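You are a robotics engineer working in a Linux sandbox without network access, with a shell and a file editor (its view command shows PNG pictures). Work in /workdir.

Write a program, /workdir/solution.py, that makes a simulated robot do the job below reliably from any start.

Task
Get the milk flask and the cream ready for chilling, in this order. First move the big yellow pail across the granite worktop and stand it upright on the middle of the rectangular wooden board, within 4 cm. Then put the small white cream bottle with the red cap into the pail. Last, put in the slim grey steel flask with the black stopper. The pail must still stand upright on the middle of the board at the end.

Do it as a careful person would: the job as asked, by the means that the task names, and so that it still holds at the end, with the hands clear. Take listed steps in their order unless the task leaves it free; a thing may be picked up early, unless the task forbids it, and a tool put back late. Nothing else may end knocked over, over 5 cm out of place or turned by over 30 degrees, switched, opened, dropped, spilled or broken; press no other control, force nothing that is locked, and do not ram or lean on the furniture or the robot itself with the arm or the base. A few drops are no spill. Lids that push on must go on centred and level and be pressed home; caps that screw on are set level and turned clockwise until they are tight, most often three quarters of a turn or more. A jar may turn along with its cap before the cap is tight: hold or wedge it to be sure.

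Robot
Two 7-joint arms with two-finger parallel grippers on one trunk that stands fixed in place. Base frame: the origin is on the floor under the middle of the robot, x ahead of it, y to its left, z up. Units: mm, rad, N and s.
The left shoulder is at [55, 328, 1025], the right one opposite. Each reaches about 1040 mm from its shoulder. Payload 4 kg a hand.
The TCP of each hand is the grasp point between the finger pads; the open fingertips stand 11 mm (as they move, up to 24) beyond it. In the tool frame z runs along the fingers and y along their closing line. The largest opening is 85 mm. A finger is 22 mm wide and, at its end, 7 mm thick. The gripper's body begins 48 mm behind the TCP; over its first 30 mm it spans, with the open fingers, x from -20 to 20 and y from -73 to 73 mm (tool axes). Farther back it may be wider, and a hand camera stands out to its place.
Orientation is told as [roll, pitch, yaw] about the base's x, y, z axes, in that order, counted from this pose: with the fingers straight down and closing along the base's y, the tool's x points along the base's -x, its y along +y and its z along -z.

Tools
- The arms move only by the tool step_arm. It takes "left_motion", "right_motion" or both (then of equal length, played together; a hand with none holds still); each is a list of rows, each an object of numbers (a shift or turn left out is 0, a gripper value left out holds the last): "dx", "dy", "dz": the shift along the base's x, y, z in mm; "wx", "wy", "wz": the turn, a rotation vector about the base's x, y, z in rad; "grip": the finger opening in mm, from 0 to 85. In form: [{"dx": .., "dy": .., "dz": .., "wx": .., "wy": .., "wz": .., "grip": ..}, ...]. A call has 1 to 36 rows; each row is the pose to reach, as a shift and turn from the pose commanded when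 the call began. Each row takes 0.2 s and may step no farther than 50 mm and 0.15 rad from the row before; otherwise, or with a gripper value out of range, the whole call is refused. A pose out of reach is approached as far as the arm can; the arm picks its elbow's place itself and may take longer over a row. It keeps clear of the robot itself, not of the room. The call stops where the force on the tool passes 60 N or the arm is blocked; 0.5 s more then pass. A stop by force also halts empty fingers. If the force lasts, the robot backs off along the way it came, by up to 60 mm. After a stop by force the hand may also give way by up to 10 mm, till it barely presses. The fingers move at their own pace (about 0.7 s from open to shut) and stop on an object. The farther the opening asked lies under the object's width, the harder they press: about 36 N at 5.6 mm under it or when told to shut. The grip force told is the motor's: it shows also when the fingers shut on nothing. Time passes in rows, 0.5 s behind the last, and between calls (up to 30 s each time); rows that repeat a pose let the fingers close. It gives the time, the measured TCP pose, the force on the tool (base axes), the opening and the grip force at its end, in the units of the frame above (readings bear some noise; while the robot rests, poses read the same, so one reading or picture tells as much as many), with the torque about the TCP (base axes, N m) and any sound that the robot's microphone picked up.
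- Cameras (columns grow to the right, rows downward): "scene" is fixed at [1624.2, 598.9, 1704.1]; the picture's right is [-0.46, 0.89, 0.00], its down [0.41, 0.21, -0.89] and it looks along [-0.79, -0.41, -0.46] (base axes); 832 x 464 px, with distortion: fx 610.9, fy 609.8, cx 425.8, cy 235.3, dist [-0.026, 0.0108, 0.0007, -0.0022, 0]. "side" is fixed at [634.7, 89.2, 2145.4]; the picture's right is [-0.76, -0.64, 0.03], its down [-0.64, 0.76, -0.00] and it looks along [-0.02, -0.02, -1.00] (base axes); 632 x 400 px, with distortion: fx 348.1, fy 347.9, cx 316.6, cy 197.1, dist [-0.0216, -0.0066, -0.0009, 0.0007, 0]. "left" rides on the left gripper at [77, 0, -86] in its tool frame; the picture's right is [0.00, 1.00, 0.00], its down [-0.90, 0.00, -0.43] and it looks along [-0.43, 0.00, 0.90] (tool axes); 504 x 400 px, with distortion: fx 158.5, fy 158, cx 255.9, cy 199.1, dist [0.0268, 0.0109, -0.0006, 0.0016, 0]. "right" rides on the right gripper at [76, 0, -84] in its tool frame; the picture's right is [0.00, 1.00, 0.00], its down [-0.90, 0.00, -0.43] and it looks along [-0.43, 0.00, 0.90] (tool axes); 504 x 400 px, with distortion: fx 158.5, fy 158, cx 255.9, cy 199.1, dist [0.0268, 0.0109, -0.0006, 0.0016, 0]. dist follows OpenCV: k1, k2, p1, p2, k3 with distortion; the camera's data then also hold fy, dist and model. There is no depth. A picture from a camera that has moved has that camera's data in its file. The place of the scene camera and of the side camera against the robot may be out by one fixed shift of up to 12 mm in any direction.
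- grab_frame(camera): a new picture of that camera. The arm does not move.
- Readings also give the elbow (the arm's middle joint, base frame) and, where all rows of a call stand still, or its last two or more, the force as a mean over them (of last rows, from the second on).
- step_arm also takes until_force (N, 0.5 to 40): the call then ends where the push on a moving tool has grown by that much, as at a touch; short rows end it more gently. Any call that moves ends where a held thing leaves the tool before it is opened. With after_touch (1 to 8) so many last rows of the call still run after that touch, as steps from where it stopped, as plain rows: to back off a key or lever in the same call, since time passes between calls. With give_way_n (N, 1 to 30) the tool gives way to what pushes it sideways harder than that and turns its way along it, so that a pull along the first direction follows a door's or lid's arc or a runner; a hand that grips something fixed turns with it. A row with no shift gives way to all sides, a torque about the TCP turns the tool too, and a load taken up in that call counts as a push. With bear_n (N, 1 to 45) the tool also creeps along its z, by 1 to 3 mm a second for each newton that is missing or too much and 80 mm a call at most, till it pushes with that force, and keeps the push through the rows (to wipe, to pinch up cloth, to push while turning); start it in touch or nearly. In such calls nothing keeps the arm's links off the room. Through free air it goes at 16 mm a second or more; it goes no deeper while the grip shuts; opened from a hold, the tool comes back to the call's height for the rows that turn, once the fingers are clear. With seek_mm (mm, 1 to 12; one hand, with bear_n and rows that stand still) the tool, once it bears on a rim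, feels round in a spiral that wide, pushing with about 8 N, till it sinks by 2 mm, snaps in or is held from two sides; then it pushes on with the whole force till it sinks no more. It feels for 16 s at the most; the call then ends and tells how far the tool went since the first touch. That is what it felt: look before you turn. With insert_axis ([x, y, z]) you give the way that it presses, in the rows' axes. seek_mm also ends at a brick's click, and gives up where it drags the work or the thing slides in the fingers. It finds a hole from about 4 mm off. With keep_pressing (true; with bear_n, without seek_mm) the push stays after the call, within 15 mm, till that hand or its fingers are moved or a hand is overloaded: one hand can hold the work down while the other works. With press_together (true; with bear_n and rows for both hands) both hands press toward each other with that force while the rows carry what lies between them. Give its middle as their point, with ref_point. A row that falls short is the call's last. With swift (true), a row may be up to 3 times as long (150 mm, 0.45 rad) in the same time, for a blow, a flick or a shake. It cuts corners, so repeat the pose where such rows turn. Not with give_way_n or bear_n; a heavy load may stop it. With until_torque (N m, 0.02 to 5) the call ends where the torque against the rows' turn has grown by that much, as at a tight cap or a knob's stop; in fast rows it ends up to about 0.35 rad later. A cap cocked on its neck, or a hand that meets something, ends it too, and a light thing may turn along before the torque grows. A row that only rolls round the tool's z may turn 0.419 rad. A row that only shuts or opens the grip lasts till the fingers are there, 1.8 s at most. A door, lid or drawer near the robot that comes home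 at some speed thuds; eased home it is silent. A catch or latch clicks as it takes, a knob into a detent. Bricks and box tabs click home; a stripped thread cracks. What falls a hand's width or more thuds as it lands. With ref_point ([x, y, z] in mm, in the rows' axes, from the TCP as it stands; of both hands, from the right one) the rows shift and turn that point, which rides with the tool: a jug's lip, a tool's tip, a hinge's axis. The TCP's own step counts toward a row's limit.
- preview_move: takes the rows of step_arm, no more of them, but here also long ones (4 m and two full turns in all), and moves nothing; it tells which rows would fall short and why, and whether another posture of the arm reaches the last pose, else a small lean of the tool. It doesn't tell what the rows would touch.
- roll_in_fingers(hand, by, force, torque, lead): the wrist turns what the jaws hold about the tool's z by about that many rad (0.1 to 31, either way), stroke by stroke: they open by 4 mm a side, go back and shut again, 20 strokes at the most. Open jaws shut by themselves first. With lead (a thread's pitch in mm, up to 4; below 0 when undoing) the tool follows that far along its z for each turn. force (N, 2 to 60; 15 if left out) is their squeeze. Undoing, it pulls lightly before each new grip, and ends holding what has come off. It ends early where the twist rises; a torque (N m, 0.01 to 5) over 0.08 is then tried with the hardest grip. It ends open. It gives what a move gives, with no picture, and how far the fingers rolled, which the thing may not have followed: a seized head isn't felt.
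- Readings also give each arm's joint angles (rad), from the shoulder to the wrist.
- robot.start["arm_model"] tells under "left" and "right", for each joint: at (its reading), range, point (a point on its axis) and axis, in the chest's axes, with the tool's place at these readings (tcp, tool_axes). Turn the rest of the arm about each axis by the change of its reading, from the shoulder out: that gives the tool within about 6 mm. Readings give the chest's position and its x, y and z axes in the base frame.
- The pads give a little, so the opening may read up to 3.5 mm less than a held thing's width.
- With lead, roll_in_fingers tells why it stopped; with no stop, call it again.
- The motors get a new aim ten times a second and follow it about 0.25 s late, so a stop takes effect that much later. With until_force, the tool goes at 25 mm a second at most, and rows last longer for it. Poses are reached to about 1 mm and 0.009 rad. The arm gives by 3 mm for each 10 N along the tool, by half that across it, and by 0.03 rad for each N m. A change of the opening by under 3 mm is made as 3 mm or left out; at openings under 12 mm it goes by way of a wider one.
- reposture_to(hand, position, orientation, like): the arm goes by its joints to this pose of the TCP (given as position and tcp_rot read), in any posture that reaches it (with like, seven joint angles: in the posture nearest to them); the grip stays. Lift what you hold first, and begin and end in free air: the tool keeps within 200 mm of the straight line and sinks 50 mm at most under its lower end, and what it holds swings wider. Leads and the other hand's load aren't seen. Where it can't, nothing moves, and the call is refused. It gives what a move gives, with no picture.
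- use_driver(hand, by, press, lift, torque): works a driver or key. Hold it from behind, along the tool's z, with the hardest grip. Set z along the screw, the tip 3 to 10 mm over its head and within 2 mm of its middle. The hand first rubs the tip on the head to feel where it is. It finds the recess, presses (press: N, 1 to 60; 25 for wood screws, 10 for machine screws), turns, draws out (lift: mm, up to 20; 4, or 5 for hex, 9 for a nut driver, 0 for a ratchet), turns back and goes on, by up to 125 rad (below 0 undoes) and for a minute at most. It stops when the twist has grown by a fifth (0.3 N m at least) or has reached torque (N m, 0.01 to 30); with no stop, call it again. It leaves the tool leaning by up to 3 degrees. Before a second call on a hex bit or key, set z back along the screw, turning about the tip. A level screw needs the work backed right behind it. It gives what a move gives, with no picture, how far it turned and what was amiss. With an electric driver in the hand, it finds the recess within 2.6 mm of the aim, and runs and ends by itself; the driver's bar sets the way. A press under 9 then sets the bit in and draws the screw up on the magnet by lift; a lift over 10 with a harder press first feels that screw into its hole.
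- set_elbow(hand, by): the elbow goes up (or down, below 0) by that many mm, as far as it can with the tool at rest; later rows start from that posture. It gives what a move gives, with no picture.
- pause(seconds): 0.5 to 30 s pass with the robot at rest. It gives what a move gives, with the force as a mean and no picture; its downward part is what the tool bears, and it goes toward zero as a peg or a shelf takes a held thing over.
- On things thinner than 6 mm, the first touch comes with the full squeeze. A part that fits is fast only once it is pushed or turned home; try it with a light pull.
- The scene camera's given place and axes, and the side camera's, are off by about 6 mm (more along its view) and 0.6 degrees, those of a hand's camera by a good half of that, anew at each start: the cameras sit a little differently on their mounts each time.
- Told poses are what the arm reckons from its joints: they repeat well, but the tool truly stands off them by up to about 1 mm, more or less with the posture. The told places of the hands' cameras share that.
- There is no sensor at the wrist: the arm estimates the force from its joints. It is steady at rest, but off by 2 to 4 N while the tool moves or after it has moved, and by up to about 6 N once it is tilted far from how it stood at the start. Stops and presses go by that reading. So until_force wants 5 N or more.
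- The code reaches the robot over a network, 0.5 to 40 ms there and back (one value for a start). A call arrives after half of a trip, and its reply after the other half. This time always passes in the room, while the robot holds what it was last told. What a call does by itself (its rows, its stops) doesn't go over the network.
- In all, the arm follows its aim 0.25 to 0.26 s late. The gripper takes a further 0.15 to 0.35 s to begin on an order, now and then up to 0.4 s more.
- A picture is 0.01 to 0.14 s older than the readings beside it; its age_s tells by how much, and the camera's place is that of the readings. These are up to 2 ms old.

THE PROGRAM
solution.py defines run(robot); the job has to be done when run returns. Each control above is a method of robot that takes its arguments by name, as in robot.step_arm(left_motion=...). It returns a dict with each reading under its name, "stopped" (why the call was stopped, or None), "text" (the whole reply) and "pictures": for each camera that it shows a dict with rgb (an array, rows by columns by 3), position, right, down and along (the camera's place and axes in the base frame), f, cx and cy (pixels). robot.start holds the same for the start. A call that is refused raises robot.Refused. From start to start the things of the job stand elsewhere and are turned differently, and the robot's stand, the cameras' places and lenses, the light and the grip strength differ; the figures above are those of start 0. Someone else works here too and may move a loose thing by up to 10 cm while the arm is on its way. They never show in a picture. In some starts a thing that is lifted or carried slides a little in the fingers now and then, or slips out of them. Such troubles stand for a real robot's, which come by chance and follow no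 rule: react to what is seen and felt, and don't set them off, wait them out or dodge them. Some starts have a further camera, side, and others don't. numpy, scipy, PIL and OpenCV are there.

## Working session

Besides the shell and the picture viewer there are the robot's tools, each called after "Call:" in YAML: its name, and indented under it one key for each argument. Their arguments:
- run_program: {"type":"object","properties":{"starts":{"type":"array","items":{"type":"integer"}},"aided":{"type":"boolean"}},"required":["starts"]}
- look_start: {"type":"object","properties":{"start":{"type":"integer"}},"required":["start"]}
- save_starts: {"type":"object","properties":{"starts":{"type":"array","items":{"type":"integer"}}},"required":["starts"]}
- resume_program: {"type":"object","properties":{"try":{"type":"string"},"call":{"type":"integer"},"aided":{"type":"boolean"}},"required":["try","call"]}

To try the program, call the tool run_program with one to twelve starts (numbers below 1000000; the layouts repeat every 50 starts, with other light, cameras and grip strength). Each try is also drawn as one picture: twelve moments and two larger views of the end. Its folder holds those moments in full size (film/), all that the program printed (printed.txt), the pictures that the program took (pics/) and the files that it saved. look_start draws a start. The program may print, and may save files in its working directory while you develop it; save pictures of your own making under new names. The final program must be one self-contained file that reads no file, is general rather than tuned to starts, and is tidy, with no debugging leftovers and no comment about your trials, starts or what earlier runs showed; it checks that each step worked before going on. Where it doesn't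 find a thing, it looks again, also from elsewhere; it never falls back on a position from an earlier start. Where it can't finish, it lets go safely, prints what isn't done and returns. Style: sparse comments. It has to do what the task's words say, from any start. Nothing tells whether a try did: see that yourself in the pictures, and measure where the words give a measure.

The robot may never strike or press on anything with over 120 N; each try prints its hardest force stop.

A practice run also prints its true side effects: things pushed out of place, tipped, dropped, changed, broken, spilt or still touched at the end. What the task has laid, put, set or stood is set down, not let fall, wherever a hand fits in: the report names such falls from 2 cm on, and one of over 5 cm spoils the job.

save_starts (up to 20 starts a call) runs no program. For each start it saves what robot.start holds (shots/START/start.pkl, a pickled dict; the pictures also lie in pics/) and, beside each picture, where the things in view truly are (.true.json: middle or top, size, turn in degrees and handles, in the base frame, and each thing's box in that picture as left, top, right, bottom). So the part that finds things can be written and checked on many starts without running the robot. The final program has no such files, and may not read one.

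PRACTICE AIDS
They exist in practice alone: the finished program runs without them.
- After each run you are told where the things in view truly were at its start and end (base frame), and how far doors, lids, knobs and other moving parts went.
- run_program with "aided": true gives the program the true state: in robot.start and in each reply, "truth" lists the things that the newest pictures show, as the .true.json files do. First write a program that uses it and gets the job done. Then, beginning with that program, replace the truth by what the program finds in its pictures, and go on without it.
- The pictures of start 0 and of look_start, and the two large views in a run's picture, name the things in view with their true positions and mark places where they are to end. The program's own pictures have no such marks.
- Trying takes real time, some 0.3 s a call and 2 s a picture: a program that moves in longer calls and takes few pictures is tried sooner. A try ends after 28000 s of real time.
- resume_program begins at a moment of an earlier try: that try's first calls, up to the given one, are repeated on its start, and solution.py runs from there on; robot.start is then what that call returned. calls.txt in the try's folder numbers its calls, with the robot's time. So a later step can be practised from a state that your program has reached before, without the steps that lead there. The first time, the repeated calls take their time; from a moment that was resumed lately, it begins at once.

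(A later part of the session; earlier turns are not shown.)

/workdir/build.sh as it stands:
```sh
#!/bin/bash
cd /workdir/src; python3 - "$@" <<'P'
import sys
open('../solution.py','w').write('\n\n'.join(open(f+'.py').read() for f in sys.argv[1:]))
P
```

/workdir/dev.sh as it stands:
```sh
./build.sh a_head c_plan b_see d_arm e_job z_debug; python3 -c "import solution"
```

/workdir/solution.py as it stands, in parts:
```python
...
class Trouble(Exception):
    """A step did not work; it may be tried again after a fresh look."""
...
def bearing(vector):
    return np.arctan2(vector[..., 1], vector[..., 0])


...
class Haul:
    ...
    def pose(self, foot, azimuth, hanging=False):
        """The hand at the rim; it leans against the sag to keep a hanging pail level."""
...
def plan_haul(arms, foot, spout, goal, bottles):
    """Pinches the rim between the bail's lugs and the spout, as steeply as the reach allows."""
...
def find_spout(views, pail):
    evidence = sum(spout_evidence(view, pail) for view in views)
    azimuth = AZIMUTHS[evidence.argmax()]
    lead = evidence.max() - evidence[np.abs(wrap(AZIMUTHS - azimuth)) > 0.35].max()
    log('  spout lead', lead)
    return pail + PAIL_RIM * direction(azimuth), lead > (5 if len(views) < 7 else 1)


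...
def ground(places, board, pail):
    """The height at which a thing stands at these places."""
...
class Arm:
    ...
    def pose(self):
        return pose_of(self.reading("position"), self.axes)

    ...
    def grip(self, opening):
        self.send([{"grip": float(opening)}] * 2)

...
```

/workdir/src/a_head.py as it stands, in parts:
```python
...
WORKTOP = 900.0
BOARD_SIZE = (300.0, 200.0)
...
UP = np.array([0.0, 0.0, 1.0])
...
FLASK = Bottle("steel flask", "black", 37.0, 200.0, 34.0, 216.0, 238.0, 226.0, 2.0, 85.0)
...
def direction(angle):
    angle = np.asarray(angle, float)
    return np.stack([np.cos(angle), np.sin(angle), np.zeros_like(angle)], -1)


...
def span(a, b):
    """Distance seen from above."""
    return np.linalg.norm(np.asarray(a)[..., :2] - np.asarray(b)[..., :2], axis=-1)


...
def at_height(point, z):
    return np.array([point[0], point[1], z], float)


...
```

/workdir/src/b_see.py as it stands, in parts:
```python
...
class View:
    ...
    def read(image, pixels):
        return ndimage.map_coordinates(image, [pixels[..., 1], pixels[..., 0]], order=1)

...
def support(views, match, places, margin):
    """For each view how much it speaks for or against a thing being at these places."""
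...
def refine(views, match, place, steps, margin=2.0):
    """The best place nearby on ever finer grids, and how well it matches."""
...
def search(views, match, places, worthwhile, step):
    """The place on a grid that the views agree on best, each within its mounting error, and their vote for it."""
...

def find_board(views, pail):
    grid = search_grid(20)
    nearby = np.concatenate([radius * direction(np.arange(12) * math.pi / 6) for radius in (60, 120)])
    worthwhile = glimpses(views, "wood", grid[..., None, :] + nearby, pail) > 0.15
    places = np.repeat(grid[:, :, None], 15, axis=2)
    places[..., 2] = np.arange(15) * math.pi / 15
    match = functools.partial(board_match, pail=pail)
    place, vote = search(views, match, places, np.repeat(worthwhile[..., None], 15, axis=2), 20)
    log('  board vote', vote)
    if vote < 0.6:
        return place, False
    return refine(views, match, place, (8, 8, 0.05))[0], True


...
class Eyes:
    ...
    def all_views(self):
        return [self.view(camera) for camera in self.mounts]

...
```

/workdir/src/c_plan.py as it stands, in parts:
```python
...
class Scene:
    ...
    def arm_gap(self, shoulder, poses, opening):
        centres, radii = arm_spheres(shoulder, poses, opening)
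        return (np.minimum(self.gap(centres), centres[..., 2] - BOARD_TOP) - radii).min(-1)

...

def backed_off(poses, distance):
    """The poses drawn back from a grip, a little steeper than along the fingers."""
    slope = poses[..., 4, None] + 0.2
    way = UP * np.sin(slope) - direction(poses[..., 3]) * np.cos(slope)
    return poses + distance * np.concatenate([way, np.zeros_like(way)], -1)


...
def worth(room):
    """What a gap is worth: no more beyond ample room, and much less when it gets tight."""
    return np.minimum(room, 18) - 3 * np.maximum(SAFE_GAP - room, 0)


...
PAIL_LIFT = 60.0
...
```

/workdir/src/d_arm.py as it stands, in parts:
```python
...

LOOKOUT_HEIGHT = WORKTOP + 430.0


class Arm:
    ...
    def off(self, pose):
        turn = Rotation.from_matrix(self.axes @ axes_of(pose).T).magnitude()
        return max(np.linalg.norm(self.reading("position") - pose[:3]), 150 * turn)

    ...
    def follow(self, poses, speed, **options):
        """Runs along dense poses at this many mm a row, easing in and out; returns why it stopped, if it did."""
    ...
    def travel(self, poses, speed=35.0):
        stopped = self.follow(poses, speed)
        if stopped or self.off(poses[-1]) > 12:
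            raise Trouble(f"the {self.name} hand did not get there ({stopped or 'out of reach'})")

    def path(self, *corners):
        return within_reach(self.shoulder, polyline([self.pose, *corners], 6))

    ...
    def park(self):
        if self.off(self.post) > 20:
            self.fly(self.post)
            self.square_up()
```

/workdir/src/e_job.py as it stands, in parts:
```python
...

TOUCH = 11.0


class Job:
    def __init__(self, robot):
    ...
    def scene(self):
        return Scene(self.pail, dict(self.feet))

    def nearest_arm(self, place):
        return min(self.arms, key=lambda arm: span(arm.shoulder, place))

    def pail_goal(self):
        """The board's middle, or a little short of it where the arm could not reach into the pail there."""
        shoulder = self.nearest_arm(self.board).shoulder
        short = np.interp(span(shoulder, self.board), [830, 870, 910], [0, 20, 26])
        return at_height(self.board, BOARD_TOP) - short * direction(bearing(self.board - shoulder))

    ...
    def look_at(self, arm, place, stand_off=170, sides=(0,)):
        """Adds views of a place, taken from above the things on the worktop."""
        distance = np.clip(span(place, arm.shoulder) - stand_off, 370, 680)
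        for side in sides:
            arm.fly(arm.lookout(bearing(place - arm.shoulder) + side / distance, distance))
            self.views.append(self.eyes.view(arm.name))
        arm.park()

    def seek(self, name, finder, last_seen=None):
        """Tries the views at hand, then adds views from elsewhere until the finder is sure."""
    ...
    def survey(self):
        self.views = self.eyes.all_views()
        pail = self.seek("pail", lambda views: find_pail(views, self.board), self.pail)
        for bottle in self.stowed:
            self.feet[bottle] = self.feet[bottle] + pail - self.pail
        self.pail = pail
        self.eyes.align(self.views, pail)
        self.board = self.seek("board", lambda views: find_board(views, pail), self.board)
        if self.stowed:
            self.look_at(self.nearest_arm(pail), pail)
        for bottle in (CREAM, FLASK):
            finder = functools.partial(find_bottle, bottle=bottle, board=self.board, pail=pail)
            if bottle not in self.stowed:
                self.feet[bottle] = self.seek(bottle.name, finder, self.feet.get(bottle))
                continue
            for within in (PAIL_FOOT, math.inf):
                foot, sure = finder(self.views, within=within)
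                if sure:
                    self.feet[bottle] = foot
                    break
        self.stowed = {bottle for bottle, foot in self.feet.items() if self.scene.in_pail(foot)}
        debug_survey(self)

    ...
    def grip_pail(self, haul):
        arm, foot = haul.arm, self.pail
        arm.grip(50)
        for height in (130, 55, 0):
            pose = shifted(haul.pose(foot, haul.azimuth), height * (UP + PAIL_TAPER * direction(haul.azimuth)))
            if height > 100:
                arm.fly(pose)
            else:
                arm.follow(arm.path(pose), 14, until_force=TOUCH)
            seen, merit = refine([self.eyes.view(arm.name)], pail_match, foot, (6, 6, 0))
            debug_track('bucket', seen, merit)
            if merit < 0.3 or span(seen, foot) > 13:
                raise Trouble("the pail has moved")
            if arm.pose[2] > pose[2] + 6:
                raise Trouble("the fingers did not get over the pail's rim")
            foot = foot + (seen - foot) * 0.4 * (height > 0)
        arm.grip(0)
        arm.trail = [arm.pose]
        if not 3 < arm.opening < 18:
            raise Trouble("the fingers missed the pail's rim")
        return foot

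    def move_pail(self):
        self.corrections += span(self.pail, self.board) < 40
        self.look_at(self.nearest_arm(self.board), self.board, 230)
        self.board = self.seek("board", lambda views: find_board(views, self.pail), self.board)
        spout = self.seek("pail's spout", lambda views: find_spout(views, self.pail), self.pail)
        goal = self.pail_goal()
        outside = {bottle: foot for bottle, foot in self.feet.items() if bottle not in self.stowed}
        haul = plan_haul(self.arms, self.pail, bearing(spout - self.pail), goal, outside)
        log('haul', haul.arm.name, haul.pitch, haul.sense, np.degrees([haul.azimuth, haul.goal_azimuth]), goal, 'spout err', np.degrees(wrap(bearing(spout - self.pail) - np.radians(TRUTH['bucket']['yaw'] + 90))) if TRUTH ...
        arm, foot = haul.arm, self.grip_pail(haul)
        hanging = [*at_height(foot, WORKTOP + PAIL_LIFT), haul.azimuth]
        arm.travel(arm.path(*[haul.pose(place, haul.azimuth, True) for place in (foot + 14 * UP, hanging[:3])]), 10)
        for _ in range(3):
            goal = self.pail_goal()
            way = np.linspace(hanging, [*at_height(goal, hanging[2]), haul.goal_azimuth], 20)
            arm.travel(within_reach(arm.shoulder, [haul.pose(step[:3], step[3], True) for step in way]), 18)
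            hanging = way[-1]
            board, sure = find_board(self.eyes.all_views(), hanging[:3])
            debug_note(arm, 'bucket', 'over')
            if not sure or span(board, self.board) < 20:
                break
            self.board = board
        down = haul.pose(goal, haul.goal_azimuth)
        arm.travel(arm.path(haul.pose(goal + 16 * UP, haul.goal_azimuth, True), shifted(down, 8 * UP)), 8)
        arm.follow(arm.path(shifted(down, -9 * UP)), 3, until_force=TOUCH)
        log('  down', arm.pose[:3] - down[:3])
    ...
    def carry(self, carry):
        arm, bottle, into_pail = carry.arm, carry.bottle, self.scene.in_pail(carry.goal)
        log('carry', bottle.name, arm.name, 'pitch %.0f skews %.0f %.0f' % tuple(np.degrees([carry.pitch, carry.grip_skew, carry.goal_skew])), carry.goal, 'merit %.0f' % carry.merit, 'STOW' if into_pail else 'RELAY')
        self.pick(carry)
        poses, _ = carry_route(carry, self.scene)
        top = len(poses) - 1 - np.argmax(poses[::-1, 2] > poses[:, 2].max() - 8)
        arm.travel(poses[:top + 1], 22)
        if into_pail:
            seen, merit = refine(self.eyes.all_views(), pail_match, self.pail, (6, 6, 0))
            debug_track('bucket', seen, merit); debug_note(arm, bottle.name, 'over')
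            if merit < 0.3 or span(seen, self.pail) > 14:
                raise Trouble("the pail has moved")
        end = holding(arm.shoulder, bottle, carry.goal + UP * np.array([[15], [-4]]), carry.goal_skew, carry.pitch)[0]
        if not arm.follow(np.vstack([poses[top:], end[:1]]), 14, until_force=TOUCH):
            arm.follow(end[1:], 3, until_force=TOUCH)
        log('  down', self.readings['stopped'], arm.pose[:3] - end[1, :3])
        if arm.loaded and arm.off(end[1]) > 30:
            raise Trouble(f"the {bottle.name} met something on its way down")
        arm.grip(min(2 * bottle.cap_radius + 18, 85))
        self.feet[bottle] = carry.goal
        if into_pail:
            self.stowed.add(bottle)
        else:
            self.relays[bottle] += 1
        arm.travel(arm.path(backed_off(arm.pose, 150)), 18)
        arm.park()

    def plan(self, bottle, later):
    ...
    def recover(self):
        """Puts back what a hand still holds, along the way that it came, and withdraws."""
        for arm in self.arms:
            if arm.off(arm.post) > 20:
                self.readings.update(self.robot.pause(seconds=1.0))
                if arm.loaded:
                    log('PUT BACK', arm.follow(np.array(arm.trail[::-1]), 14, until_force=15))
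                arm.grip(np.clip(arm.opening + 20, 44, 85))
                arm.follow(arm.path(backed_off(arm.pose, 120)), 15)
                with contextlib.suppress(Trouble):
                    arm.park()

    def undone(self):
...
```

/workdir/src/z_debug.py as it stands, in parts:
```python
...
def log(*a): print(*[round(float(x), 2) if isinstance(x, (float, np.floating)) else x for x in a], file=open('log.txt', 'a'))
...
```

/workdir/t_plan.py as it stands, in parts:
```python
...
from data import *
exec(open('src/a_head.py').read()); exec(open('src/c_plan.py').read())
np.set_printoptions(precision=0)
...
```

```bash
cd /workdir && cp -r src src_v3 && python3 - <<'E'
def sub(f,a,b,n=1):
    s=open(f).read(); assert s.count(a)>=1,(f,a); 
    if n==1: assert s.count(a)==1,(f,a,s.count(a))
    open(f,'w').write(s.replace(a,b))
B,C,D,J='src/b_see.py','src/c_plan.py','src/d_arm.py','src/e_job.py'
sub(B,'def find_board(views, pail):\n','def find_board(views, pail, last_seen):\n')
sub(B,'''    log('  board vote', vote)
    if vote < 0.6:
        return place, False
    return refine(views, match, place, (8, 8, 0.05))[0], True
''','''    if place is None:
        return last_seen, False
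    # Under the pail little more than a corner shows, which a board turned a quarter round it fits too.
    turned = place + UP * math.pi / 2 + np.ptp(BOARD_SIZE) / 2 ** 0.5 * direction(place[2] + np.arange(1, 8, 2) * math.pi / 4)
    options = [(refine(views, match, start, (8, 8, 0.05))[0], 0) for start in (place, *turned)]
    if last_seen is not None:
        options.append((refine(views, match, last_seen, (3, 3, 0.02))[0], 0.25))
    votes = [support(views, match, place[None], 6).sum() + favour for place, favour in options]
    log('  board vote', vote, np.round(votes, 2).tolist())
    return options[np.argmax(votes)][0], max(votes) > 0.7
''')
sub(B,"place, vote = search(views, match, places, np.repeat(worthwhile[..., None], 15, axis=2), 20)","place, _ = search(views, match, places, np.repeat(worthwhile[..., None], 15, axis=2), 20)")
sub(B,"log('  board vote', vote, np","log('  board vote', np")
sub(J,'find_board(views, pail), self.board','find_board(views, pail, self.board), self.board')
sub(J,'find_board(views, self.pail), self.board','find_board(views, self.pail, self.board), self.board')
sub(J,'find_board(self.eyes.all_views(), hanging[:3])','find_board(self.eyes.all_views(), hanging[:3], self.board)')
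sub(J,'merit < 0.3 or span(seen, foot) > 13','merit < 0.24 or span(seen, foot) > 13')
sub(J,'merit < 0.3 or span(seen, self.pail) > 14','merit < 0.24 or span(seen, self.pail) > 14')
sub(C,'''def backed_off(poses, distance):
    """The poses drawn back from a grip, a little steeper than along the fingers."""
    slope = poses[..., 4, None] + 0.2
''','''def backed_off(poses, distance, steeper=0.2):
    """The poses drawn back from a grip, somewhat steeper than along the fingers."""
    slope = np.minimum(poses[..., 4, None] + steeper, math.pi / 2)
''')
sub(D,'''        stopped = self.follow(poses, speed)
        if stopped or''','''        stopped = self.follow(poses, speed)
        if not stopped and self.off(poses[-1]) > 8:
            stopped = self.follow(poses[-1:], 5, until_force=TOUCH)
        if stopped or''')
sub(D,'LOOKOUT_HEIGHT = WORKTOP + 430.0\n','LOOKOUT_HEIGHT = WORKTOP + 430.0\nTOUCH = 11.0\n')
sub(J,'TOUCH = 11.0\n\n\n','')
sub(J,'''        arm.travel(arm.path(backed_off(arm.pose, 150)), 18)
        arm.park()
''','''        self.withdraw(arm)

    def withdraw(self, arm):
        """Draws the opened hand back by the way that leaves the most room."""
        ways = [arm.path(backed_off(arm.pose, 150, steeper)) for steeper in (0.2, 0.5, 0.8)]
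        room = [worth(self.scene.arm_gap(arm.shoulder, way, arm.opening)).mean() for way in ways]
        arm.travel(ways[np.argmax(room - np.array([0, 0.2, 0.4]))], 18)
        arm.park()
''')
sub(J,'''                arm.follow(arm.path(backed_off(arm.pose, 120)), 15)
                with contextlib.suppress(Trouble):
                    arm.park()
''','''                with contextlib.suppress(Trouble):
                    self.withdraw(arm)
''')
sub(J,'''        hanging = [*at_height(foot, WORKTOP + PAIL_LIFT), haul.azimuth]
''','''        lift = PAIL_LIFT / 2 if FLASK in self.stowed else PAIL_LIFT  # a full pail would hang too crooked
        hanging = [*at_height(foot, WORKTOP + lift), haul.azimuth]
''')
E
./dev.sh; sed -n 1,8p src/e_job.py
```

```text
# ---------------------------------------------------------------- the job

class Job:
    def __init__(self, robot):
        self.robot = robot
        self.readings = dict(robot.start)
        self.arms = [Arm(robot, name, self.readings) for name in HANDS]
        self.eyes = Eyes(robot, self.arms)
```

Call:
run_program:
  starts: [185,111,112,114,115,116,119,120,122,123]
  aided: true

```text
start 185: the program ran to its end; ended at 438 s after 232 calls; force stops 0; side effects: none; picture: runs/019_start185/film.png
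truly, at the start (base frame, mm): bucket middle [713.0, 332.0, 1032.0], turned -136.0 degrees; wooden board middle [976.0, 166.0, 908.0], turned 134.0 degrees; cream bottle middle [875.0, -379.0, 984.0], turned -155.0 degrees; pail top [713.0, 332.0, 904.0], turned -136.0 degrees; steel flask middle [944.0, -289.0, 1017.0], turned 9.0 degrees; bucket handle middle [621.0, 427.0, 1138.0], turned to 93.0 degrees (shut 93.0, open -93.0); black scarf middle [298.0, 617.0, 946.0], its own corners [[289.0, 798.0, 903.0], [174.0, 631.0, 846.0], [308.0, 495.0, 851.0], [468.0, 597.0, 906.0]], 46% lying open; oven temperature knob middle [514.0, -412.0, 792.0], turned to 0.0 degrees (shut 0.0, open 255.0); oven function knob middle [415.0, -508.0, 792.0], turned to 0.0 degrees (shut 0.0, open 120.0); oven timer knob middle [610.0, -319.0, 792.0], turned to 0.0 degrees (shut 0.0, open 240.0); front left burner knob middle [317.0, -603.0, 792.0], turned to 0.0 degrees (shut 0.0, open 180.0)
truly, at the end (base frame, mm): bucket middle [955.0, 160.0, 1048.0], turned -179.0 degrees; wooden board middle [976.0, 166.0, 908.0], turned 134.0 degrees; cream bottle middle [988.0, 178.0, 1004.0], turned -111.0 degrees; pail top [955.0, 160.0, 920.0], turned -179.0 degrees; steel flask middle [971.0, 109.0, 1037.0], turned 76.0 degrees
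truly, parts that move: bucket handle turns from 93 (shut) to -93 (open) degrees: 93 at the start, 93 to 93 on the way, 93 at the end; oven temperature knob turns from 0 (shut) to 255 (open) degrees: 0 at the start, 0 to 0 on the way, 0 at the end; oven function knob turns from 0 (shut) to 120 (open) degrees: 0 at the start, 0 to 0 on the way, 0 at the end; oven timer knob turns from 0 (shut) to 240 (open) degrees: 0 at the start, 0 to 0 on the way, 0 at the end; front left burner knob turns from 0 (shut) to 180 (open) degrees: 0 at the start, 0 to 0 on the way, 0 at the end; kettle switch turns from 0 (shut) to 14 (open) degrees: 0 at the start, 0 to 0 on the way, 0 at the end; kettle lid turns from 0 (shut) to 82 (open) degrees: -0 at the start, -0 to -0 on the way, -0 at the end
Done: the pail stands on the board with the cream and the flask in it.

start 111: the program ran to its end; ended at 229 s after 108 calls; force stops 0; side effects: none; picture: runs/019_start111/film.png
truly, at the start (base frame, mm): bucket middle [636.0, 302.0, 1032.0], turned -41.0 degrees; wooden board middle [872.0, 135.0, 908.0], turned -134.0 degrees; cream bottle middle [787.0, -108.0, 984.0], turned 149.0 degrees; pail top [636.0, 302.0, 904.0], turned -41.0 degrees; steel flask middle [775.0, -288.0, 1017.0], turned 78.0 degrees; bucket handle middle [549.0, 202.0, 1138.0], turned to 93.0 degrees (shut 93.0, open -93.0); black scarf middle [236.0, 591.0, 946.0], its own corners [[222.0, 772.0, 903.0], [111.0, 603.0, 846.0], [249.0, 470.0, 851.0], [406.0, 576.0, 906.0]], 46% lying open; oven temperature knob middle [478.0, -432.0, 792.0], turned to 0.0 degrees (shut 0.0, open 255.0); oven function knob middle [381.0, -530.0, 792.0], turned to 0.0 degrees (shut 0.0, open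 120.0); oven timer knob middle [572.0, -336.0, 792.0], turned to 0.0 degrees (shut 0.0, open 240.0); steel flask stopper middle [775.0, -288.0, 1127.0], turned 78.0 degrees; linen cloth middle [344.0, 715.0, 915.0], its own corners [[214.0, 1079.0, 901.0], [-6.0, 763.0, 901.0], [430.0, 332.0, 901.0], [686.0, 606.0, 905.0]], 73% lying open; bombilla straw middle [687.0, 595.0, 990.0], turned 68.0 degrees; spectacles middle [318.0, 809.0, 982.0], turned -160.0 degrees
truly, at the end (base frame, mm): bucket middle [870.0, 139.0, 1048.0], turned -42.0 degrees; wooden board middle [872.0, 135.0, 908.0], turned -134.0 degrees; cream bottle middle [895.0, 93.0, 1004.0], turned 158.0 degrees; pail top [870.0, 139.0, 920.0], turned -42.0 degrees; steel flask middle [910.0, 172.0, 1037.0], turned 108.0 degrees
truly, parts that move: bucket handle turns from 93 (shut) to -93 (open) degrees: 93 at the start, 93 to 93 on the way, 93 at the end; oven temperature knob turns from 0 (shut) to 255 (open) degrees: 0 at the start, 0 to 0 on the way, 0 at the end; oven function knob turns from 0 (shut) to 120 (open) degrees: 0 at the start, 0 to 0 on the way, 0 at the end; oven timer knob turns from 0 (shut) to 240 (open) degrees: 0 at the start, 0 to 0 on the way, 0 at the end; kettle switch turns from 0 (shut) to 14 (open) degrees: 0 at the start, 0 to 0 on the way, 0 at the end; kettle lid turns from 0 (shut) to 82 (open) degrees: -0 at the start, -0 to -0 on the way, -0 at the end
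Done: the pail stands on the board with the cream and the flask in it.

start 112: the program ran to its end; ended at 273 s after 143 calls; force stops 0; side effects: none; picture: runs/019_start112/film.png
truly, at the start (base frame, mm): bucket middle [607.0, 377.0, 1032.0], turned -130.0 degrees; wooden board middle [834.0, 212.0, 908.0], turned -130.0 degrees; cream bottle middle [706.0, -206.0, 984.0], turned 44.0 degrees; pail top [607.0, 377.0, 904.0], turned -130.0 degrees; steel flask middle [855.0, -205.0, 1017.0], turned 92.0 degrees; bucket handle middle [505.0, 463.0, 1138.0], turned to 93.0 degrees (shut 93.0, open -93.0); oven temperature knob middle [484.0, -383.0, 792.0], turned to 0.0 degrees (shut 0.0, open 255.0); lid middle [706.0, -206.0, 1063.0], turned 44.0 degrees; oven function knob middle [395.0, -489.0, 792.0], turned to 0.0 degrees (shut 0.0, open 120.0); oven timer knob middle [570.0, -280.0, 792.0], turned to 0.0 degrees (shut 0.0, open 240.0); black scarf middle [166.0, 619.0, 946.0], its own corners [[138.0, 798.0, 903.0], [40.0, 621.0, 846.0], [187.0, 499.0, 851.0], [336.0, 616.0, 906.0]], 46% lying open; front left burner knob middle [308.0, -593.0, 792.0], turned to 0.0 degrees (shut 0.0, open 180.0); bombilla straw middle [614.0, 657.0, 990.0], turned 72.0 degrees
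truly, at the end (base frame, mm): bucket middle [835.0, 212.0, 1048.0], turned -150.0 degrees; wooden board middle [834.0, 212.0, 908.0], turned -130.0 degrees; cream bottle middle [879.0, 247.0, 1004.0], turned 83.0 degrees; pail top [835.0, 212.0, 920.0], turned -150.0 degrees; steel flask middle [850.0, 166.0, 1037.0], turned 111.0 degrees; bucket handle middle [769.0, 327.0, 1154.0], turned to 93.0 degrees (shut 93.0, open -93.0); steel flask stopper middle [850.0, 166.0, 1147.0], turned 111.0 degrees
truly, parts that move: bucket handle turns from 93 (shut) to -93 (open) degrees: 93 at the start, 93 to 93 on the way, 93 at the end; oven temperature knob turns from 0 (shut) to 255 (open) degrees: 0 at the start, 0 to 0 on the way, 0 at the end; oven function knob turns from 0 (shut) to 120 (open) degrees: 0 at the start, 0 to 0 on the way, 0 at the end; oven timer knob turns from 0 (shut) to 240 (open) degrees: 0 at the start, 0 to 0 on the way, 0 at the end; front left burner knob turns from 0 (shut) to 180 (open) degrees: 0 at the start, 0 to 0 on the way, 0 at the end; kettle switch turns from 0 (shut) to 14 (open) degrees: 0 at the start, 0 to 0 on the way, 0 at the end; kettle lid turns from 0 (shut) to 82 (open) degrees: -0 at the start, -0 to -0 on the way, -0 at the end
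Done: the pail stands on the board with the cream and the flask in it.

start 114: the program ran to its end; ended at 225 s after 116 calls; force stops 0; side effects: none; picture: runs/019_start114/film.png
truly, at the start (base frame, mm): bucket middle [641.0, 305.0, 1032.0], turned -138.0 degrees; wooden board middle [810.0, 84.0, 908.0], turned -133.0 degrees; cream bottle middle [825.0, -160.0, 984.0], turned -34.0 degrees; pail top [641.0, 305.0, 904.0], turned -138.0 degrees; steel flask middle [760.0, -299.0, 1017.0], turned 176.0 degrees; bucket handle middle [552.0, 403.0, 1138.0], turned to 93.0 degrees (shut 93.0, open -93.0); oven temperature knob middle [416.0, -432.0, 792.0], turned to 0.0 degrees (shut 0.0, open 255.0); black scarf middle [236.0, 603.0, 946.0], its own corners [[233.0, 785.0, 903.0], [112.0, 623.0, 846.0], [241.0, 482.0, 851.0], [405.0, 578.0, 906.0]], 46% lying open; oven timer knob middle [516.0, -342.0, 792.0], turned to 0.0 degrees (shut 0.0, open 240.0); steel flask stopper middle [760.0, -299.0, 1127.0], turned 176.0 degrees; oven function knob middle [314.0, -525.0, 792.0], turned to 0.0 degrees (shut 0.0, open 120.0); bombilla straw middle [686.0, 581.0, 990.0], turned 64.0 degrees; linen cloth middle [351.0, 721.0, 915.0], its own corners [[243.0, 1092.0, 901.0], [4.0, 790.0, 901.0], [414.0, 334.0, 901.0], [686.0, 591.0, 905.0]], 73% lying open
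truly, at the end (base frame, mm): bucket middle [808.0, 85.0, 1048.0], turned -158.0 degrees; wooden board middle [810.0, 84.0, 908.0], turned -133.0 degrees; cream bottle middle [843.0, 123.0, 1004.0], turned -13.0 degrees; pail top [808.0, 85.0, 920.0], turned -158.0 degrees; steel flask middle [831.0, 43.0, 1037.0], turned -169.0 degrees; bucket handle middle [758.0, 208.0, 1154.0], turned to 93.0 degrees (shut 93.0, open -93.0)
truly, parts that move: bucket handle turns from 93 (shut) to -93 (open) degrees: 93 at the start, 93 to 93 on the way, 93 at the end; oven temperature knob turns from 0 (shut) to 255 (open) degrees: 0 at the start, 0 to 0 on the way, 0 at the end; oven timer knob turns from 0 (shut) to 240 (open) degrees: 0 at the start, 0 to 0 on the way, 0 at the end; oven function knob turns from 0 (shut) to 120 (open) degrees: 0 at the start, 0 to 0 on the way, 0 at the end; kettle switch turns from 0 (shut) to 14 (open) degrees: 0 at the start, 0 to 0 on the way, 0 at the end; kettle lid turns from 0 (shut) to 82 (open) degrees: -0 at the start, -0 to -0 on the way, -0 at the end
Done: the pail stands on the board with the cream and the flask in it.

start 115: the program ran to its end; ended at 232 s after 112 calls; force stops 0; side effects: none; picture: runs/019_start115/film.png
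truly, at the start (base frame, mm): bucket middle [665.0, 296.0, 1032.0], turned -138.0 degrees; wooden board middle [866.0, 100.0, 908.0], turned -138.0 degrees; cream bottle middle [734.0, -205.0, 984.0], turned 96.0 degrees; pail top [665.0, 296.0, 904.0], turned -138.0 degrees; steel flask middle [782.0, -297.0, 1017.0], turned -139.0 degrees; bucket handle middle [577.0, 396.0, 1138.0], turned to 93.0 degrees (shut 93.0, open -93.0); black scarf middle [264.0, 600.0, 946.0], its own corners [[263.0, 781.0, 903.0], [140.0, 620.0, 846.0], [268.0, 478.0, 851.0], [432.0, 573.0, 906.0]], 46% lying open; oven temperature knob middle [432.0, -438.0, 792.0], turned to 0.0 degrees (shut 0.0, open 255.0); oven timer knob middle [532.0, -349.0, 792.0], turned to 0.0 degrees (shut 0.0, open 240.0); lid middle [734.0, -205.0, 1063.0], turned 96.0 degrees; oven function knob middle [329.0, -529.0, 792.0], turned to 0.0 degrees (shut 0.0, open 120.0); steel flask stopper middle [782.0, -297.0, 1127.0], turned -139.0 degrees; linen cloth middle [381.0, 716.0, 915.0], its own corners [[276.0, 1089.0, 901.0], [34.0, 789.0, 901.0], [438.0, 328.0, 901.0], [714.0, 582.0, 905.0]], 73% lying open; spectacles middle [361.0, 812.0, 982.0], turned -164.0 degrees
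truly, at the end (base frame, mm): bucket middle [856.0, 99.0, 1048.0], turned -157.0 degrees; wooden board middle [866.0, 100.0, 908.0], turned -138.0 degrees; cream bottle middle [879.0, 52.0, 1004.0], turned 110.0 degrees; pail top [856.0, 99.0, 920.0], turned -157.0 degrees; steel flask middle [876.0, 139.0, 1037.0], turned -112.0 degrees; bucket handle middle [803.0, 221.0, 1154.0], turned to 93.0 degrees (shut 93.0, open -93.0)
truly, parts that move: bucket handle turns from 93 (shut) to -93 (open) degrees: 93 at the start, 93 to 93 on the way, 93 at the end; oven temperature knob turns from 0 (shut) to 255 (open) degrees: 0 at the start, 0 to 0 on the way, 0 at the end; oven timer knob turns from 0 (shut) to 240 (open) degrees: 0 at the start, 0 to 0 on the way, 0 at the end; oven function knob turns from 0 (shut) to 120 (open) degrees: 0 at the start, 0 to 0 on the way, 0 at the end; kettle switch turns from 0 (shut) to 14 (open) degrees: 0 at the start, 0 to 0 on the way, 0 at the end; kettle lid turns from 0 (shut) to 82 (open) degrees: -0 at the start, -0 to -0 on the way, -0 at the end
Done: the pail stands on the board with the cream and the flask in it.

start 116: the program ran to its end; ended at 285 s after 145 calls; force stops 0; side effects: none; picture: runs/019_start116/film.png
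truly, at the start (base frame, mm): bucket middle [674.0, 367.0, 1032.0], turned -139.0 degrees; wooden board middle [894.0, 144.0, 908.0], turned 138.0 degrees; cream bottle middle [688.0, -170.0, 984.0], turned 70.0 degrees; pail top [674.0, 367.0, 904.0], turned -139.0 degrees; steel flask middle [905.0, -430.0, 1017.0], turned -83.0 degrees; bucket handle middle [587.0, 467.0, 1138.0], turned to 93.0 degrees (shut 93.0, open -93.0); oven temperature knob middle [434.0, -364.0, 792.0], turned to 0.0 degrees (shut 0.0, open 255.0); lid middle [688.0, -170.0, 1063.0], turned 70.0 degrees; oven function knob middle [330.0, -455.0, 792.0], turned to 0.0 degrees (shut 0.0, open 120.0); oven timer knob middle [535.0, -277.0, 792.0], turned to 0.0 degrees (shut 0.0, open 240.0); black scarf middle [276.0, 675.0, 946.0], its own corners [[276.0, 856.0, 903.0], [152.0, 696.0, 846.0], [279.0, 553.0, 851.0], [444.0, 646.0, 906.0]], 46% lying open; front left burner knob middle [227.0, -544.0, 792.0], turned to 0.0 degrees (shut 0.0, open 180.0)
truly, at the end (base frame, mm): bucket middle [883.0, 147.0, 1048.0], turned -171.0 degrees; wooden board middle [894.0, 144.0, 908.0], turned 138.0 degrees; cream bottle middle [926.0, 180.0, 1004.0], turned 105.0 degrees; pail top [883.0, 147.0, 920.0], turned -171.0 degrees; steel flask middle [902.0, 100.0, 1037.0], turned -52.0 degrees; bucket handle middle [864.0, 279.0, 1154.0], turned to 93.0 degrees (shut 93.0, open -93.0)
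truly, parts that move: bucket handle turns from 93 (shut) to -93 (open) degrees: 93 at the start, 93 to 93 on the way, 93 at the end; oven temperature knob turns from 0 (shut) to 255 (open) degrees: 0 at the start, 0 to 0 on the way, 0 at the end; oven function knob turns from 0 (shut) to 120 (open) degrees: 0 at the start, 0 to 0 on the way, 0 at the end; oven timer knob turns from 0 (shut) to 240 (open) degrees: 0 at the start, 0 to 0 on the way, 0 at the end; front left burner knob turns from 0 (shut) to 180 (open) degrees: 0 at the start, 0 to 0 on the way, 0 at the end; kettle switch turns from 0 (shut) to 14 (open) degrees: 0 at the start, 0 to 0 on the way, 0 at the end; kettle lid turns from 0 (shut) to 82 (open) degrees: -0 at the start, -0 to -0 on the way, -0 at the end
Done: the pail stands on the board with the cream and the flask in it.

start 119: the program ran to its end; ended at 277 s after 142 calls; force stops 0; side effects: none; picture: runs/019_start119/film.png
truly, at the start (base frame, mm): bucket middle [630.0, 306.0, 1032.0], turned 45.0 degrees; wooden board middle [853.0, 158.0, 908.0], turned -131.0 degrees; cream bottle middle [714.0, -169.0, 984.0], turned -99.0 degrees; pail top [630.0, 306.0, 904.0], turned 45.0 degrees; steel flask middle [973.0, -405.0, 1017.0], turned -167.0 degrees; black scarf middle [193.0, 576.0, 946.0], its own corners [[168.0, 756.0, 903.0], [67.0, 581.0, 846.0], [212.0, 456.0, 851.0], [363.0, 571.0, 906.0]], 46% lying open; oven temperature knob middle [492.0, -431.0, 792.0], turned to 0.0 degrees (shut 0.0, open 255.0); bucket handle middle [724.0, 212.0, 1138.0], turned to 93.0 degrees (shut 93.0, open -93.0); lid middle [714.0, -169.0, 1063.0], turned -99.0 degrees; oven function knob middle [401.0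, -535.0, 792.0], turned to 0.0 degrees (shut 0.0, open 120.0); oven timer knob middle [580.0, -330.0, 792.0], turned to 0.0 degrees (shut 0.0, open 240.0); bombilla straw middle [642.0, 606.0, 990.0], turned 71.0 degrees; linen cloth middle [293.0, 707.0, 915.0], its own corners [[142.0, 1063.0, 901.0], [-59.0, 735.0, 901.0], [400.0, 329.0, 901.0], [641.0, 617.0, 905.0]], 73% lying open; steel mate cup middle [645.0, 626.0, 945.0], turned -131.0 degrees; spectacles middle [262.0, 799.0, 982.0], turned -157.0 degrees
truly, at the end (base frame, mm): bucket middle [852.0, 161.0, 1048.0], turned 54.0 degrees; wooden board middle [853.0, 158.0, 908.0], turned -131.0 degrees; cream bottle middle [896.0, 194.0, 1004.0], turned -65.0 degrees; pail top [852.0, 161.0, 920.0], turned 54.0 degrees; steel flask middle [868.0, 113.0, 1037.0], turned -140.0 degrees
truly, parts that move: oven temperature knob turns from 0 (shut) to 255 (open) degrees: 0 at the start, 0 to 0 on the way, 0 at the end; bucket handle turns from 93 (shut) to -93 (open) degrees: 93 at the start, 93 to 93 on the way, 93 at the end; oven function knob turns from 0 (shut) to 120 (open) degrees: 0 at the start, 0 to 0 on the way, 0 at the end; oven timer knob turns from 0 (shut) to 240 (open) degrees: 0 at the start, 0 to 0 on the way, 0 at the end; kettle switch turns from 0 (shut) to 14 (open) degrees: 0 at the start, 0 to 0 on the way, 0 at the end; kettle lid turns from 0 (shut) to 82 (open) degrees: -0 at the start, -0 to -0 on the way, -0 at the end
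Done: the pail stands on the board with the cream and the flask in it.

start 120: the program ran to its end; ended at 311 s after 168 calls; force stops 0; side effects: none; picture: runs/019_start120/film.png
truly, at the start (base frame, mm): bucket middle [588.0, 392.0, 1032.0], turned -131.0 degrees; wooden board middle [808.0, 186.0, 908.0], turned -112.0 degrees; cream bottle middle [719.0, -139.0, 984.0], turned 115.0 degrees; pail top [588.0, 392.0, 904.0], turned -131.0 degrees; steel flask middle [848.0, -282.0, 1017.0], turned -68.0 degrees; bucket handle middle [487.0, 478.0, 1138.0], turned to 93.0 degrees (shut 93.0, open -93.0); oven temperature knob middle [456.0, -367.0, 792.0], turned to 0.0 degrees (shut 0.0, open 255.0); oven function knob middle [366.0, -471.0, 792.0], turned to 0.0 degrees (shut 0.0, open 120.0); oven timer knob middle [543.0, -265.0, 792.0], turned to 0.0 degrees (shut 0.0, open 240.0); lid middle [719.0, -139.0, 1063.0], turned 115.0 degrees; black scarf middle [149.0, 638.0, 946.0], its own corners [[124.0, 818.0, 903.0], [24.0, 642.0, 846.0], [169.0, 518.0, 851.0], [320.0, 634.0, 906.0]], 46% lying open; front left burner knob middle [277.0, -574.0, 792.0], turned to 0.0 degrees (shut 0.0, open 180.0); bombilla straw middle [598.0, 671.0, 990.0], turned 71.0 degrees
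truly, at the end (base frame, mm): bucket middle [803.0, 185.0, 1048.0], turned -134.0 degrees; wooden board middle [808.0, 186.0, 908.0], turned -112.0 degrees; cream bottle middle [846.0, 218.0, 1004.0], turned 148.0 degrees; pail top [803.0, 185.0, 920.0], turned -134.0 degrees; steel flask middle [820.0, 138.0, 1037.0], turned -43.0 degrees; bucket handle middle [708.0, 278.0, 1154.0], turned to 93.0 degrees (shut 93.0, open -93.0); steel flask stopper middle [820.0, 138.0, 1147.0], turned -43.0 degrees
truly, parts that move: bucket handle turns from 93 (shut) to -93 (open) degrees: 93 at the start, 93 to 93 on the way, 93 at the end; oven temperature knob turns from 0 (shut) to 255 (open) degrees: 0 at the start, 0 to 0 on the way, 0 at the end; oven function knob turns from 0 (shut) to 120 (open) degrees: 0 at the start, 0 to 0 on the way, 0 at the end; oven timer knob turns from 0 (shut) to 240 (open) degrees: 0 at the start, 0 to 0 on the way, 0 at the end; front left burner knob turns from 0 (shut) to 180 (open) degrees: 0 at the start, 0 to 0 on the way, 0 at the end; kettle lid turns from 0 (shut) to 82 (open) degrees: -0 at the start, -0 to -0 on the way, -0 at the end; kettle switch turns from 0 (shut) to 14 (open) degrees: 0 at the start, 0 to 0 on the way, 0 at the end
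Looking again: the pail has moved.
Done: the pail stands on the board with the cream and the flask in it.

start 122: the program ran to its end; ended at 220 s after 109 calls; force stops 0; side effects: none; picture: runs/019_start122/film.png
truly, at the start (base frame, mm): bucket middle [656.0, 276.0, 1032.0], turned -137.0 degrees; wooden board middle [861.0, 84.0, 908.0], turned -137.0 degrees; cream bottle middle [717.0, -269.0, 984.0], turned 45.0 degrees; pail top [656.0, 276.0, 904.0], turned -137.0 degrees; steel flask middle [847.0, -414.0, 1017.0], turned -143.0 degrees; bucket handle middle [567.0, 374.0, 1138.0], turned to 93.0 degrees (shut 93.0, open -93.0); lid middle [717.0, -269.0, 1063.0], turned 45.0 degrees; black scarf middle [249.0, 572.0, 946.0], its own corners [[245.0, 753.0, 903.0], [125.0, 590.0, 846.0], [256.0, 450.0, 851.0], [418.0, 548.0, 906.0]], 46% lying open; oven timer knob middle [536.0, -372.0, 792.0], turned to 0.0 degrees (shut 0.0, open 240.0); steel flask stopper middle [847.0, -414.0, 1127.0], turned -143.0 degrees; oven temperature knob middle [438.0, -462.0, 792.0], turned to 0.0 degrees (shut 0.0, open 255.0); linen cloth middle [364.0, 690.0, 915.0], its own corners [[252.0, 1061.0, 901.0], [16.0, 756.0, 901.0], [429.0, 303.0, 901.0], [699.0, 563.0, 905.0]], 73% lying open; spectacles middle [342.0, 785.0, 982.0], turned -163.0 degrees; bombilla straw middle [699.0, 552.0, 990.0], turned 65.0 degrees; oven function knob middle [336.0, -556.0, 792.0], turned to 0.0 degrees (shut 0.0, open 120.0); steel mate cup middle [705.0, 572.0, 945.0], turned -137.0 degrees
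truly, at the end (base frame, mm): bucket middle [853.0, 85.0, 1048.0], turned -156.0 degrees; wooden board middle [861.0, 84.0, 908.0], turned -137.0 degrees; cream bottle middle [888.0, 45.0, 1004.0], turned 65.0 degrees; pail top [853.0, 85.0, 920.0], turned -156.0 degrees; steel flask middle [866.0, 134.0, 1037.0], turned -107.0 degrees; bucket handle middle [798.0, 206.0, 1154.0], turned to 93.0 degrees (shut 93.0, open -93.0)
truly, parts that move: bucket handle turns from 93 (shut) to -93 (open) degrees: 93 at the start, 93 to 93 on the way, 93 at the end; oven timer knob turns from 0 (shut) to 240 (open) degrees: 0 at the start, 0 to 0 on the way, 0 at the end; oven temperature knob turns from 0 (shut) to 255 (open) degrees: 0 at the start, 0 to 0 on the way, 0 at the end; oven function knob turns from 0 (shut) to 120 (open) degrees: 0 at the start, 0 to 0 on the way, 0 at the end; kettle switch turns from 0 (shut) to 14 (open) degrees: 0 at the start, 0 to 0 on the way, 0 at the end; kettle lid turns from 0 (shut) to 82 (open) degrees: -0 at the start, -0 to -0 on the way, -0 at the end
Done: the pail stands on the board with the cream and the flask in it.

start 123: the program ran to its end; ended at 215 s after 108 calls; force stops 0; side effects: none; picture: runs/019_start123/film.png
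truly, at the start (base frame, mm): bucket middle [589.0, 365.0, 1032.0], turned -130.0 degrees; wooden board middle [802.0, 153.0, 908.0], turned -143.0 degrees; cream bottle middle [709.0, -106.0, 984.0], turned -120.0 degrees; pail top [589.0, 365.0, 904.0], turned -130.0 degrees; steel flask middle [902.0, -340.0, 1017.0], turned 100.0 degrees; bucket handle middle [486.0, 450.0, 1138.0], turned to 93.0 degrees (shut 93.0, open -93.0); oven temperature knob middle [472.0, -396.0, 792.0], turned to 0.0 degrees (shut 0.0, open 255.0); oven function knob middle [384.0, -502.0, 792.0], turned to 0.0 degrees (shut 0.0, open 120.0); oven timer knob middle [558.0, -293.0, 792.0], turned to 0.0 degrees (shut 0.0, open 240.0); black scarf middle [145.0, 603.0, 946.0], its own corners [[116.0, 782.0, 903.0], [20.0, 604.0, 846.0], [168.0, 483.0, 851.0], [316.0, 602.0, 906.0]], 46% lying open; lid middle [709.0, -106.0, 1063.0], turned -120.0 degrees; bombilla straw middle [594.0, 645.0, 990.0], turned 73.0 degrees; front left burner knob middle [298.0, -607.0, 792.0], turned to 0.0 degrees (shut 0.0, open 180.0); steel mate cup middle [596.0, 665.0, 945.0], turned -130.0 degrees
truly, at the end (base frame, mm): bucket middle [797.0, 151.0, 1048.0], turned -138.0 degrees; wooden board middle [802.0, 153.0, 908.0], turned -143.0 degrees; cream bottle middle [830.0, 112.0, 1004.0], turned -98.0 degrees; pail top [797.0, 151.0, 920.0], turned -138.0 degrees; steel flask middle [809.0, 200.0, 1037.0], turned 137.0 degrees; bucket handle middle [709.0, 250.0, 1154.0], turned to 93.0 degrees (shut 93.0, open -93.0); steel flask stopper middle [809.0, 200.0, 1147.0], turned 137.0 degrees
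truly, parts that move: bucket handle turns from 93 (shut) to -93 (open) degrees: 93 at the start, 93 to 93 on the way, 93 at the end; oven temperature knob turns from 0 (shut) to 255 (open) degrees: 0 at the start, 0 to 0 on the way, 0 at the end; oven function knob turns from 0 (shut) to 120 (open) degrees: 0 at the start, 0 to 0 on the way, 0 at the end; oven timer knob turns from 0 (shut) to 240 (open) degrees: 0 at the start, 0 to 0 on the way, 0 at the end; front left burner knob turns from 0 (shut) to 180 (open) degrees: 0 at the start, 0 to 0 on the way, 0 at the end; kettle lid turns from 0 (shut) to 82 (open) degrees: -0 at the start, -0 to -0 on the way, -0 at the end; kettle switch turns from 0 (shut) to 14 (open) degrees: 0 at the start, 0 to 0 on the way, 0 at the end
Done: the pail stands on the board with the cream and the flask in it.
```

```bash
cd /workdir; for r in 185; do grep -E "cams|SURVEY|haul|TROUBLE|carry|down|over|stopped" runs/019_start$r/log.txt | cut -c1-180; done; grep -B4 -A6 TROUBLE runs/019_start120/log.txt | cut -c1-180; grep -h "board vote" runs/019*/log.txt | python3 -c "
import sys
r=[eval(l.split('vote')[1]) for l in sys.stdin]
print(sorted(max(x) for x in r)[:12]); print(sorted(round(max(x)-max(x[1:5]),2) for x in r)[:12])"; grep -h "^carry" runs/019*/log.txt | sed 's/\[.*\]//' | sort -k11 -n | awk '{print $2,$4,$6,$(NF-1),$NF}' | tr '\n' ';'
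```

```text
cams ['scene', 'right', 'left']
SURVEY f15 t60 off 311 bucke [712. 333.] e[-1.  1.] woode [976. 167.] e[-0.  1.] cream [ 876. -376.] e[1. 3.] steel [ 943. -288.] e[-1.  1.]
haul left 0.7 1 [ -95. -125.] [950.3 171.1 916. ] spout err 1.0
    over [947.0, 156.0, 1062.0] tilt 8 903.0 op 10.8 F [ 1.7  1.6 -3.5]
    stopped: stopped in row 7 (left hand): the force on the tool changed by as much as was asked; the c
  down [-0.4  0.5 14.2]
SURVEY f25 t106 off 12 bucke [963. 165.] e[-2.  2.] woode [975. 167.] e[-1.  1.] cream [ 874. -377.] e[-1.  2.] steel [ 943. -288.] e[-1.  1.]
haul left 0.7 1 [-131. -131.] [948.9 171.1 916. ] spout err 4.0
    over [952.0, 167.0, 1093.0] tilt 3 950.0 op 10.8 F [ 3.3 -0.1 -4.9]
    stopped: stopped in row 9 (left hand): the force on the tool changed by as much as was asked; the c
  down [-2.6 -2.3  2.6]
SURVEY f35 t153 off 23 bucke [953. 161.] e[-2.  1.] woode [975. 167.] e[-1.  1.] cream [ 875. -377.] e[0. 2.] steel [ 943. -288.] e[-1.  1.]
carry cream bottle right pitch 41 skews 0 0 [ 757.6 -204.7  900. ] merit -42 RELAY
  down None [-0.1  0.1  8.3]
SURVEY f46 t204 off 23 bucke [953. 161.] e[-2.  1.] woode [975. 168.] e[-1.  2.] cream [ 756. -207.] e[-2.  1.] steel [ 943. -288.] e[-1.  1.]
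carry cream bottle left pitch 33 skews 0 0 [991.2 178.5 962. ] merit -40 STOW
    over [914.0, 190.0, 1297.0] tilt 10 1208.0 op 33.2 F [ 2.1 -0.7 -3.8]
  down None [ 0.1 -0.8  0.7]
SURVEY f57 t261 off 23 bucke [953. 162.] e[-2.  2.] woode [975. 168.] e[-1.  2.] cream [984. 179.] e[-4.  1.] steel [ 943. -288.] e[-1.  1.]
carry steel flask right pitch 41 skews 0 0 [ 761.3 -205.3  900. ] merit -8 RELAY
  down None [ 0.3 -0.6  4.4]
SURVEY f69 t321 off 23 bucke [953. 162.] e[-2.  2.] woode [975. 168.] e[-1.  2.] cream [983. 179.] e[-5.  1.] steel [ 762. -207.] e[-1.  0.]
carry steel flask left pitch 41 skews 0 0 [708.6 188.1 900. ] merit -2 RELAY
  down None [-0.1 -1.1  5. ]
SURVEY f81 t381 off 24 bucke [953. 162.] e[-2.  2.] woode [976. 168.] e[-0.  2.] cream [984. 179.] e[-4.  1.] steel [711. 185.] e[0. 1.]
carry steel flask left pitch 27 skews -48 -12 [970.  109.2 926. ] merit -7 STOW
    over [890.0, 133.0, 1332.0] tilt 12 1207.0 op 67.2 F [ 1.7 -1.4 -6.2]
  down None [ 0.3 -0.2 -0.8]
SURVEY f92 t438 off 23 bucke [953. 162.] e[-2.  2.] woode [975. 168.] e[-1.  2.] cream [983. 179.] e[-5.  1.] steel [970. 109.] e[-1.  0.]
  spout lead 19.67
haul left 0.87 1 [ -89. -109.] [807.  185.8 916. ] spout err 2.0
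    track f19 bucke [-3. -1.] 0.7
    track f20 bucke [-15.  42.] 0.05
TROUBLE the pail has moved 80.2
  pail vote 2.46
  board vote [1.96, 0.29, 0.65, 0.18, -0.2, 2.21]
   cream bottle vote 2.8
   steel flask vote 1.66
SURVEY f24 t88 off 243 bucke [608. 327.] e[ 0. -1.] woode [806. 186.] e[-2. -0.] cream [ 720. -139.] e[ 1. -0.] steel [ 847. -283.] e[-1. -1.]
  board vote [2.55, 0.43, 0.81, 0.19, -0.36, 2.8]
[0.76, 0.83, 1.0, 1.03, 1.09, 1.11, 1.19, 1.2, 1.21, 1.21, 1.26, 1.27]
[0.53, 0.53, 0.53, 0.73, 0.78, 0.79, 0.81, 0.85, 0.87, 0.88, 0.88, 0.89]
cream right 41 -42 RELAY;cream left 33 -40 STOW;steel right 41 -8 RELAY;steel left 27 -7 STOW;steel left 41 -2 RELAY;steel left 31 13 STOW;cream right 43 15 STOW;steel right 37 15 RELAY;steel right 41 15 RELAY;steel right 41 15 RELAY;steel right 41 15 RELAY;steel left 31 16 STOW;steel left 41 16 STOW;steel right 31 16 STOW;cream left 47 17 STOW;cream left 47 17 STOW;cream left 47 17 STOW;cream left 49 17 STOW;cream left 49 17 STOW;cream left 49 17 STOW;steel left 41 17 STOW;steel left 41 17 STOW;steel left 41 17 STOW;cream left 47 18 STOW;cream left 47 18 STOW;steel right 33 18 STOW;steel right 35 18 STOW;
```

```bash
cd /workdir && grep -c "left the tool" runs/*/log.txt runs/*/printed.txt | grep -v ":0"; grep -h "over \[" runs/01[1-9]*/log.txt | awk '$0~/op (9|10|11|12|13|14)\./' | sed 's/.*tilt//' | awk '{print $1"/"$2}' | sort -n | tr '\n' ' '; ls runs | wc -l
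```

```text
runs/012_start35/log.txt:1
runs/011_start0/printed.txt:3
0/958.0 1/952.0 1/953.0 1/956.0 1/958.0 1/958.0 1/958.0 1/959.0 1/960.0 1/960.0 1/960.0 2/947.0 2/951.0 2/952.0 2/954.0 2/960.0 3/949.0 3/950.0 5/932.0 7/924.0 8/903.0 8/915.0 8/915.0 8/916.0 9/909.0 9/912.0 9/912.0 9/912.0 9/913.0 11/900.0 59
```

```bash
cd /workdir && python3 - <<'E'
def sub(f,a,b):
    s=open(f).read(); assert s.count(a)==1,(f,a,s.count(a))
    open(f,'w').write(s.replace(a,b))
J='src/e_job.py'
sub(J,'[830, 870, 910], [0, 20, 26]','[830, 870, 930], [0, 20, 29]')
sub(J,'''        if arm.loaded and arm.off(end[1]) > 30:
''','''        hover = carry.goal[2] - ground(carry.goal, self.board, self.pail)
        if arm.loaded and arm.off(end[1]) > np.clip(50 - hover, 8, 30):
''')
E
cat > sub.py <<'E'
A,B,C,D,J=('/workdir/src/%s.py'%n for n in ('a_head','b_see','c_plan','d_arm','e_job'))
def sub(f,a,b):
    s=open(f).read(); assert s.count(a)==1,(f,a,s.count(a))
    open(f,'w').write(s.replace(a,b))
E
./dev.sh; cat > inj_tilt.py <<'E'

_mp = Job.move_pail
def mp(self):
    if DBG.get('inj'): return _mp(self)
    DBG['inj'] = 1
    self.look_at(self.nearest_arm(self.board), self.board, 230)
    spout = self.seek("spout", lambda views: find_spout(views, self.pail), self.pail)
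    haul = plan_haul(self.arms, self.pail, bearing(spout - self.pail), self.pail_goal(), self.feet)
    arm, foot = haul.arm, self.grip_pail(haul)
    line = np.linspace(foot, self.pail_goal(), 300); k = np.argmax(ground(line, self.board, None) > WORKTOP)
    out = 15 + int(self.robot.start['pictures']['scene']['cx'] * 10) % 60
    goal = at_height(line[k - out], WORKTOP + 40); log('INJECT', out, goal)
    arm.travel(arm.path(*[haul.pose(p, haul.azimuth, True) for p in (foot + 14 * UP, foot + 50 * UP, goal)]), 12)
    arm.grip(50)
    raise Trouble('injected')
Job.move_pail = mp
_c = Job.carry
def c(self, carry):
    log('REACHED CARRY'); raise Trouble('no way (end of test)')
Job.carry = c
E
cat inj_tilt.py >> solution.py
```

```text
(no output)
```

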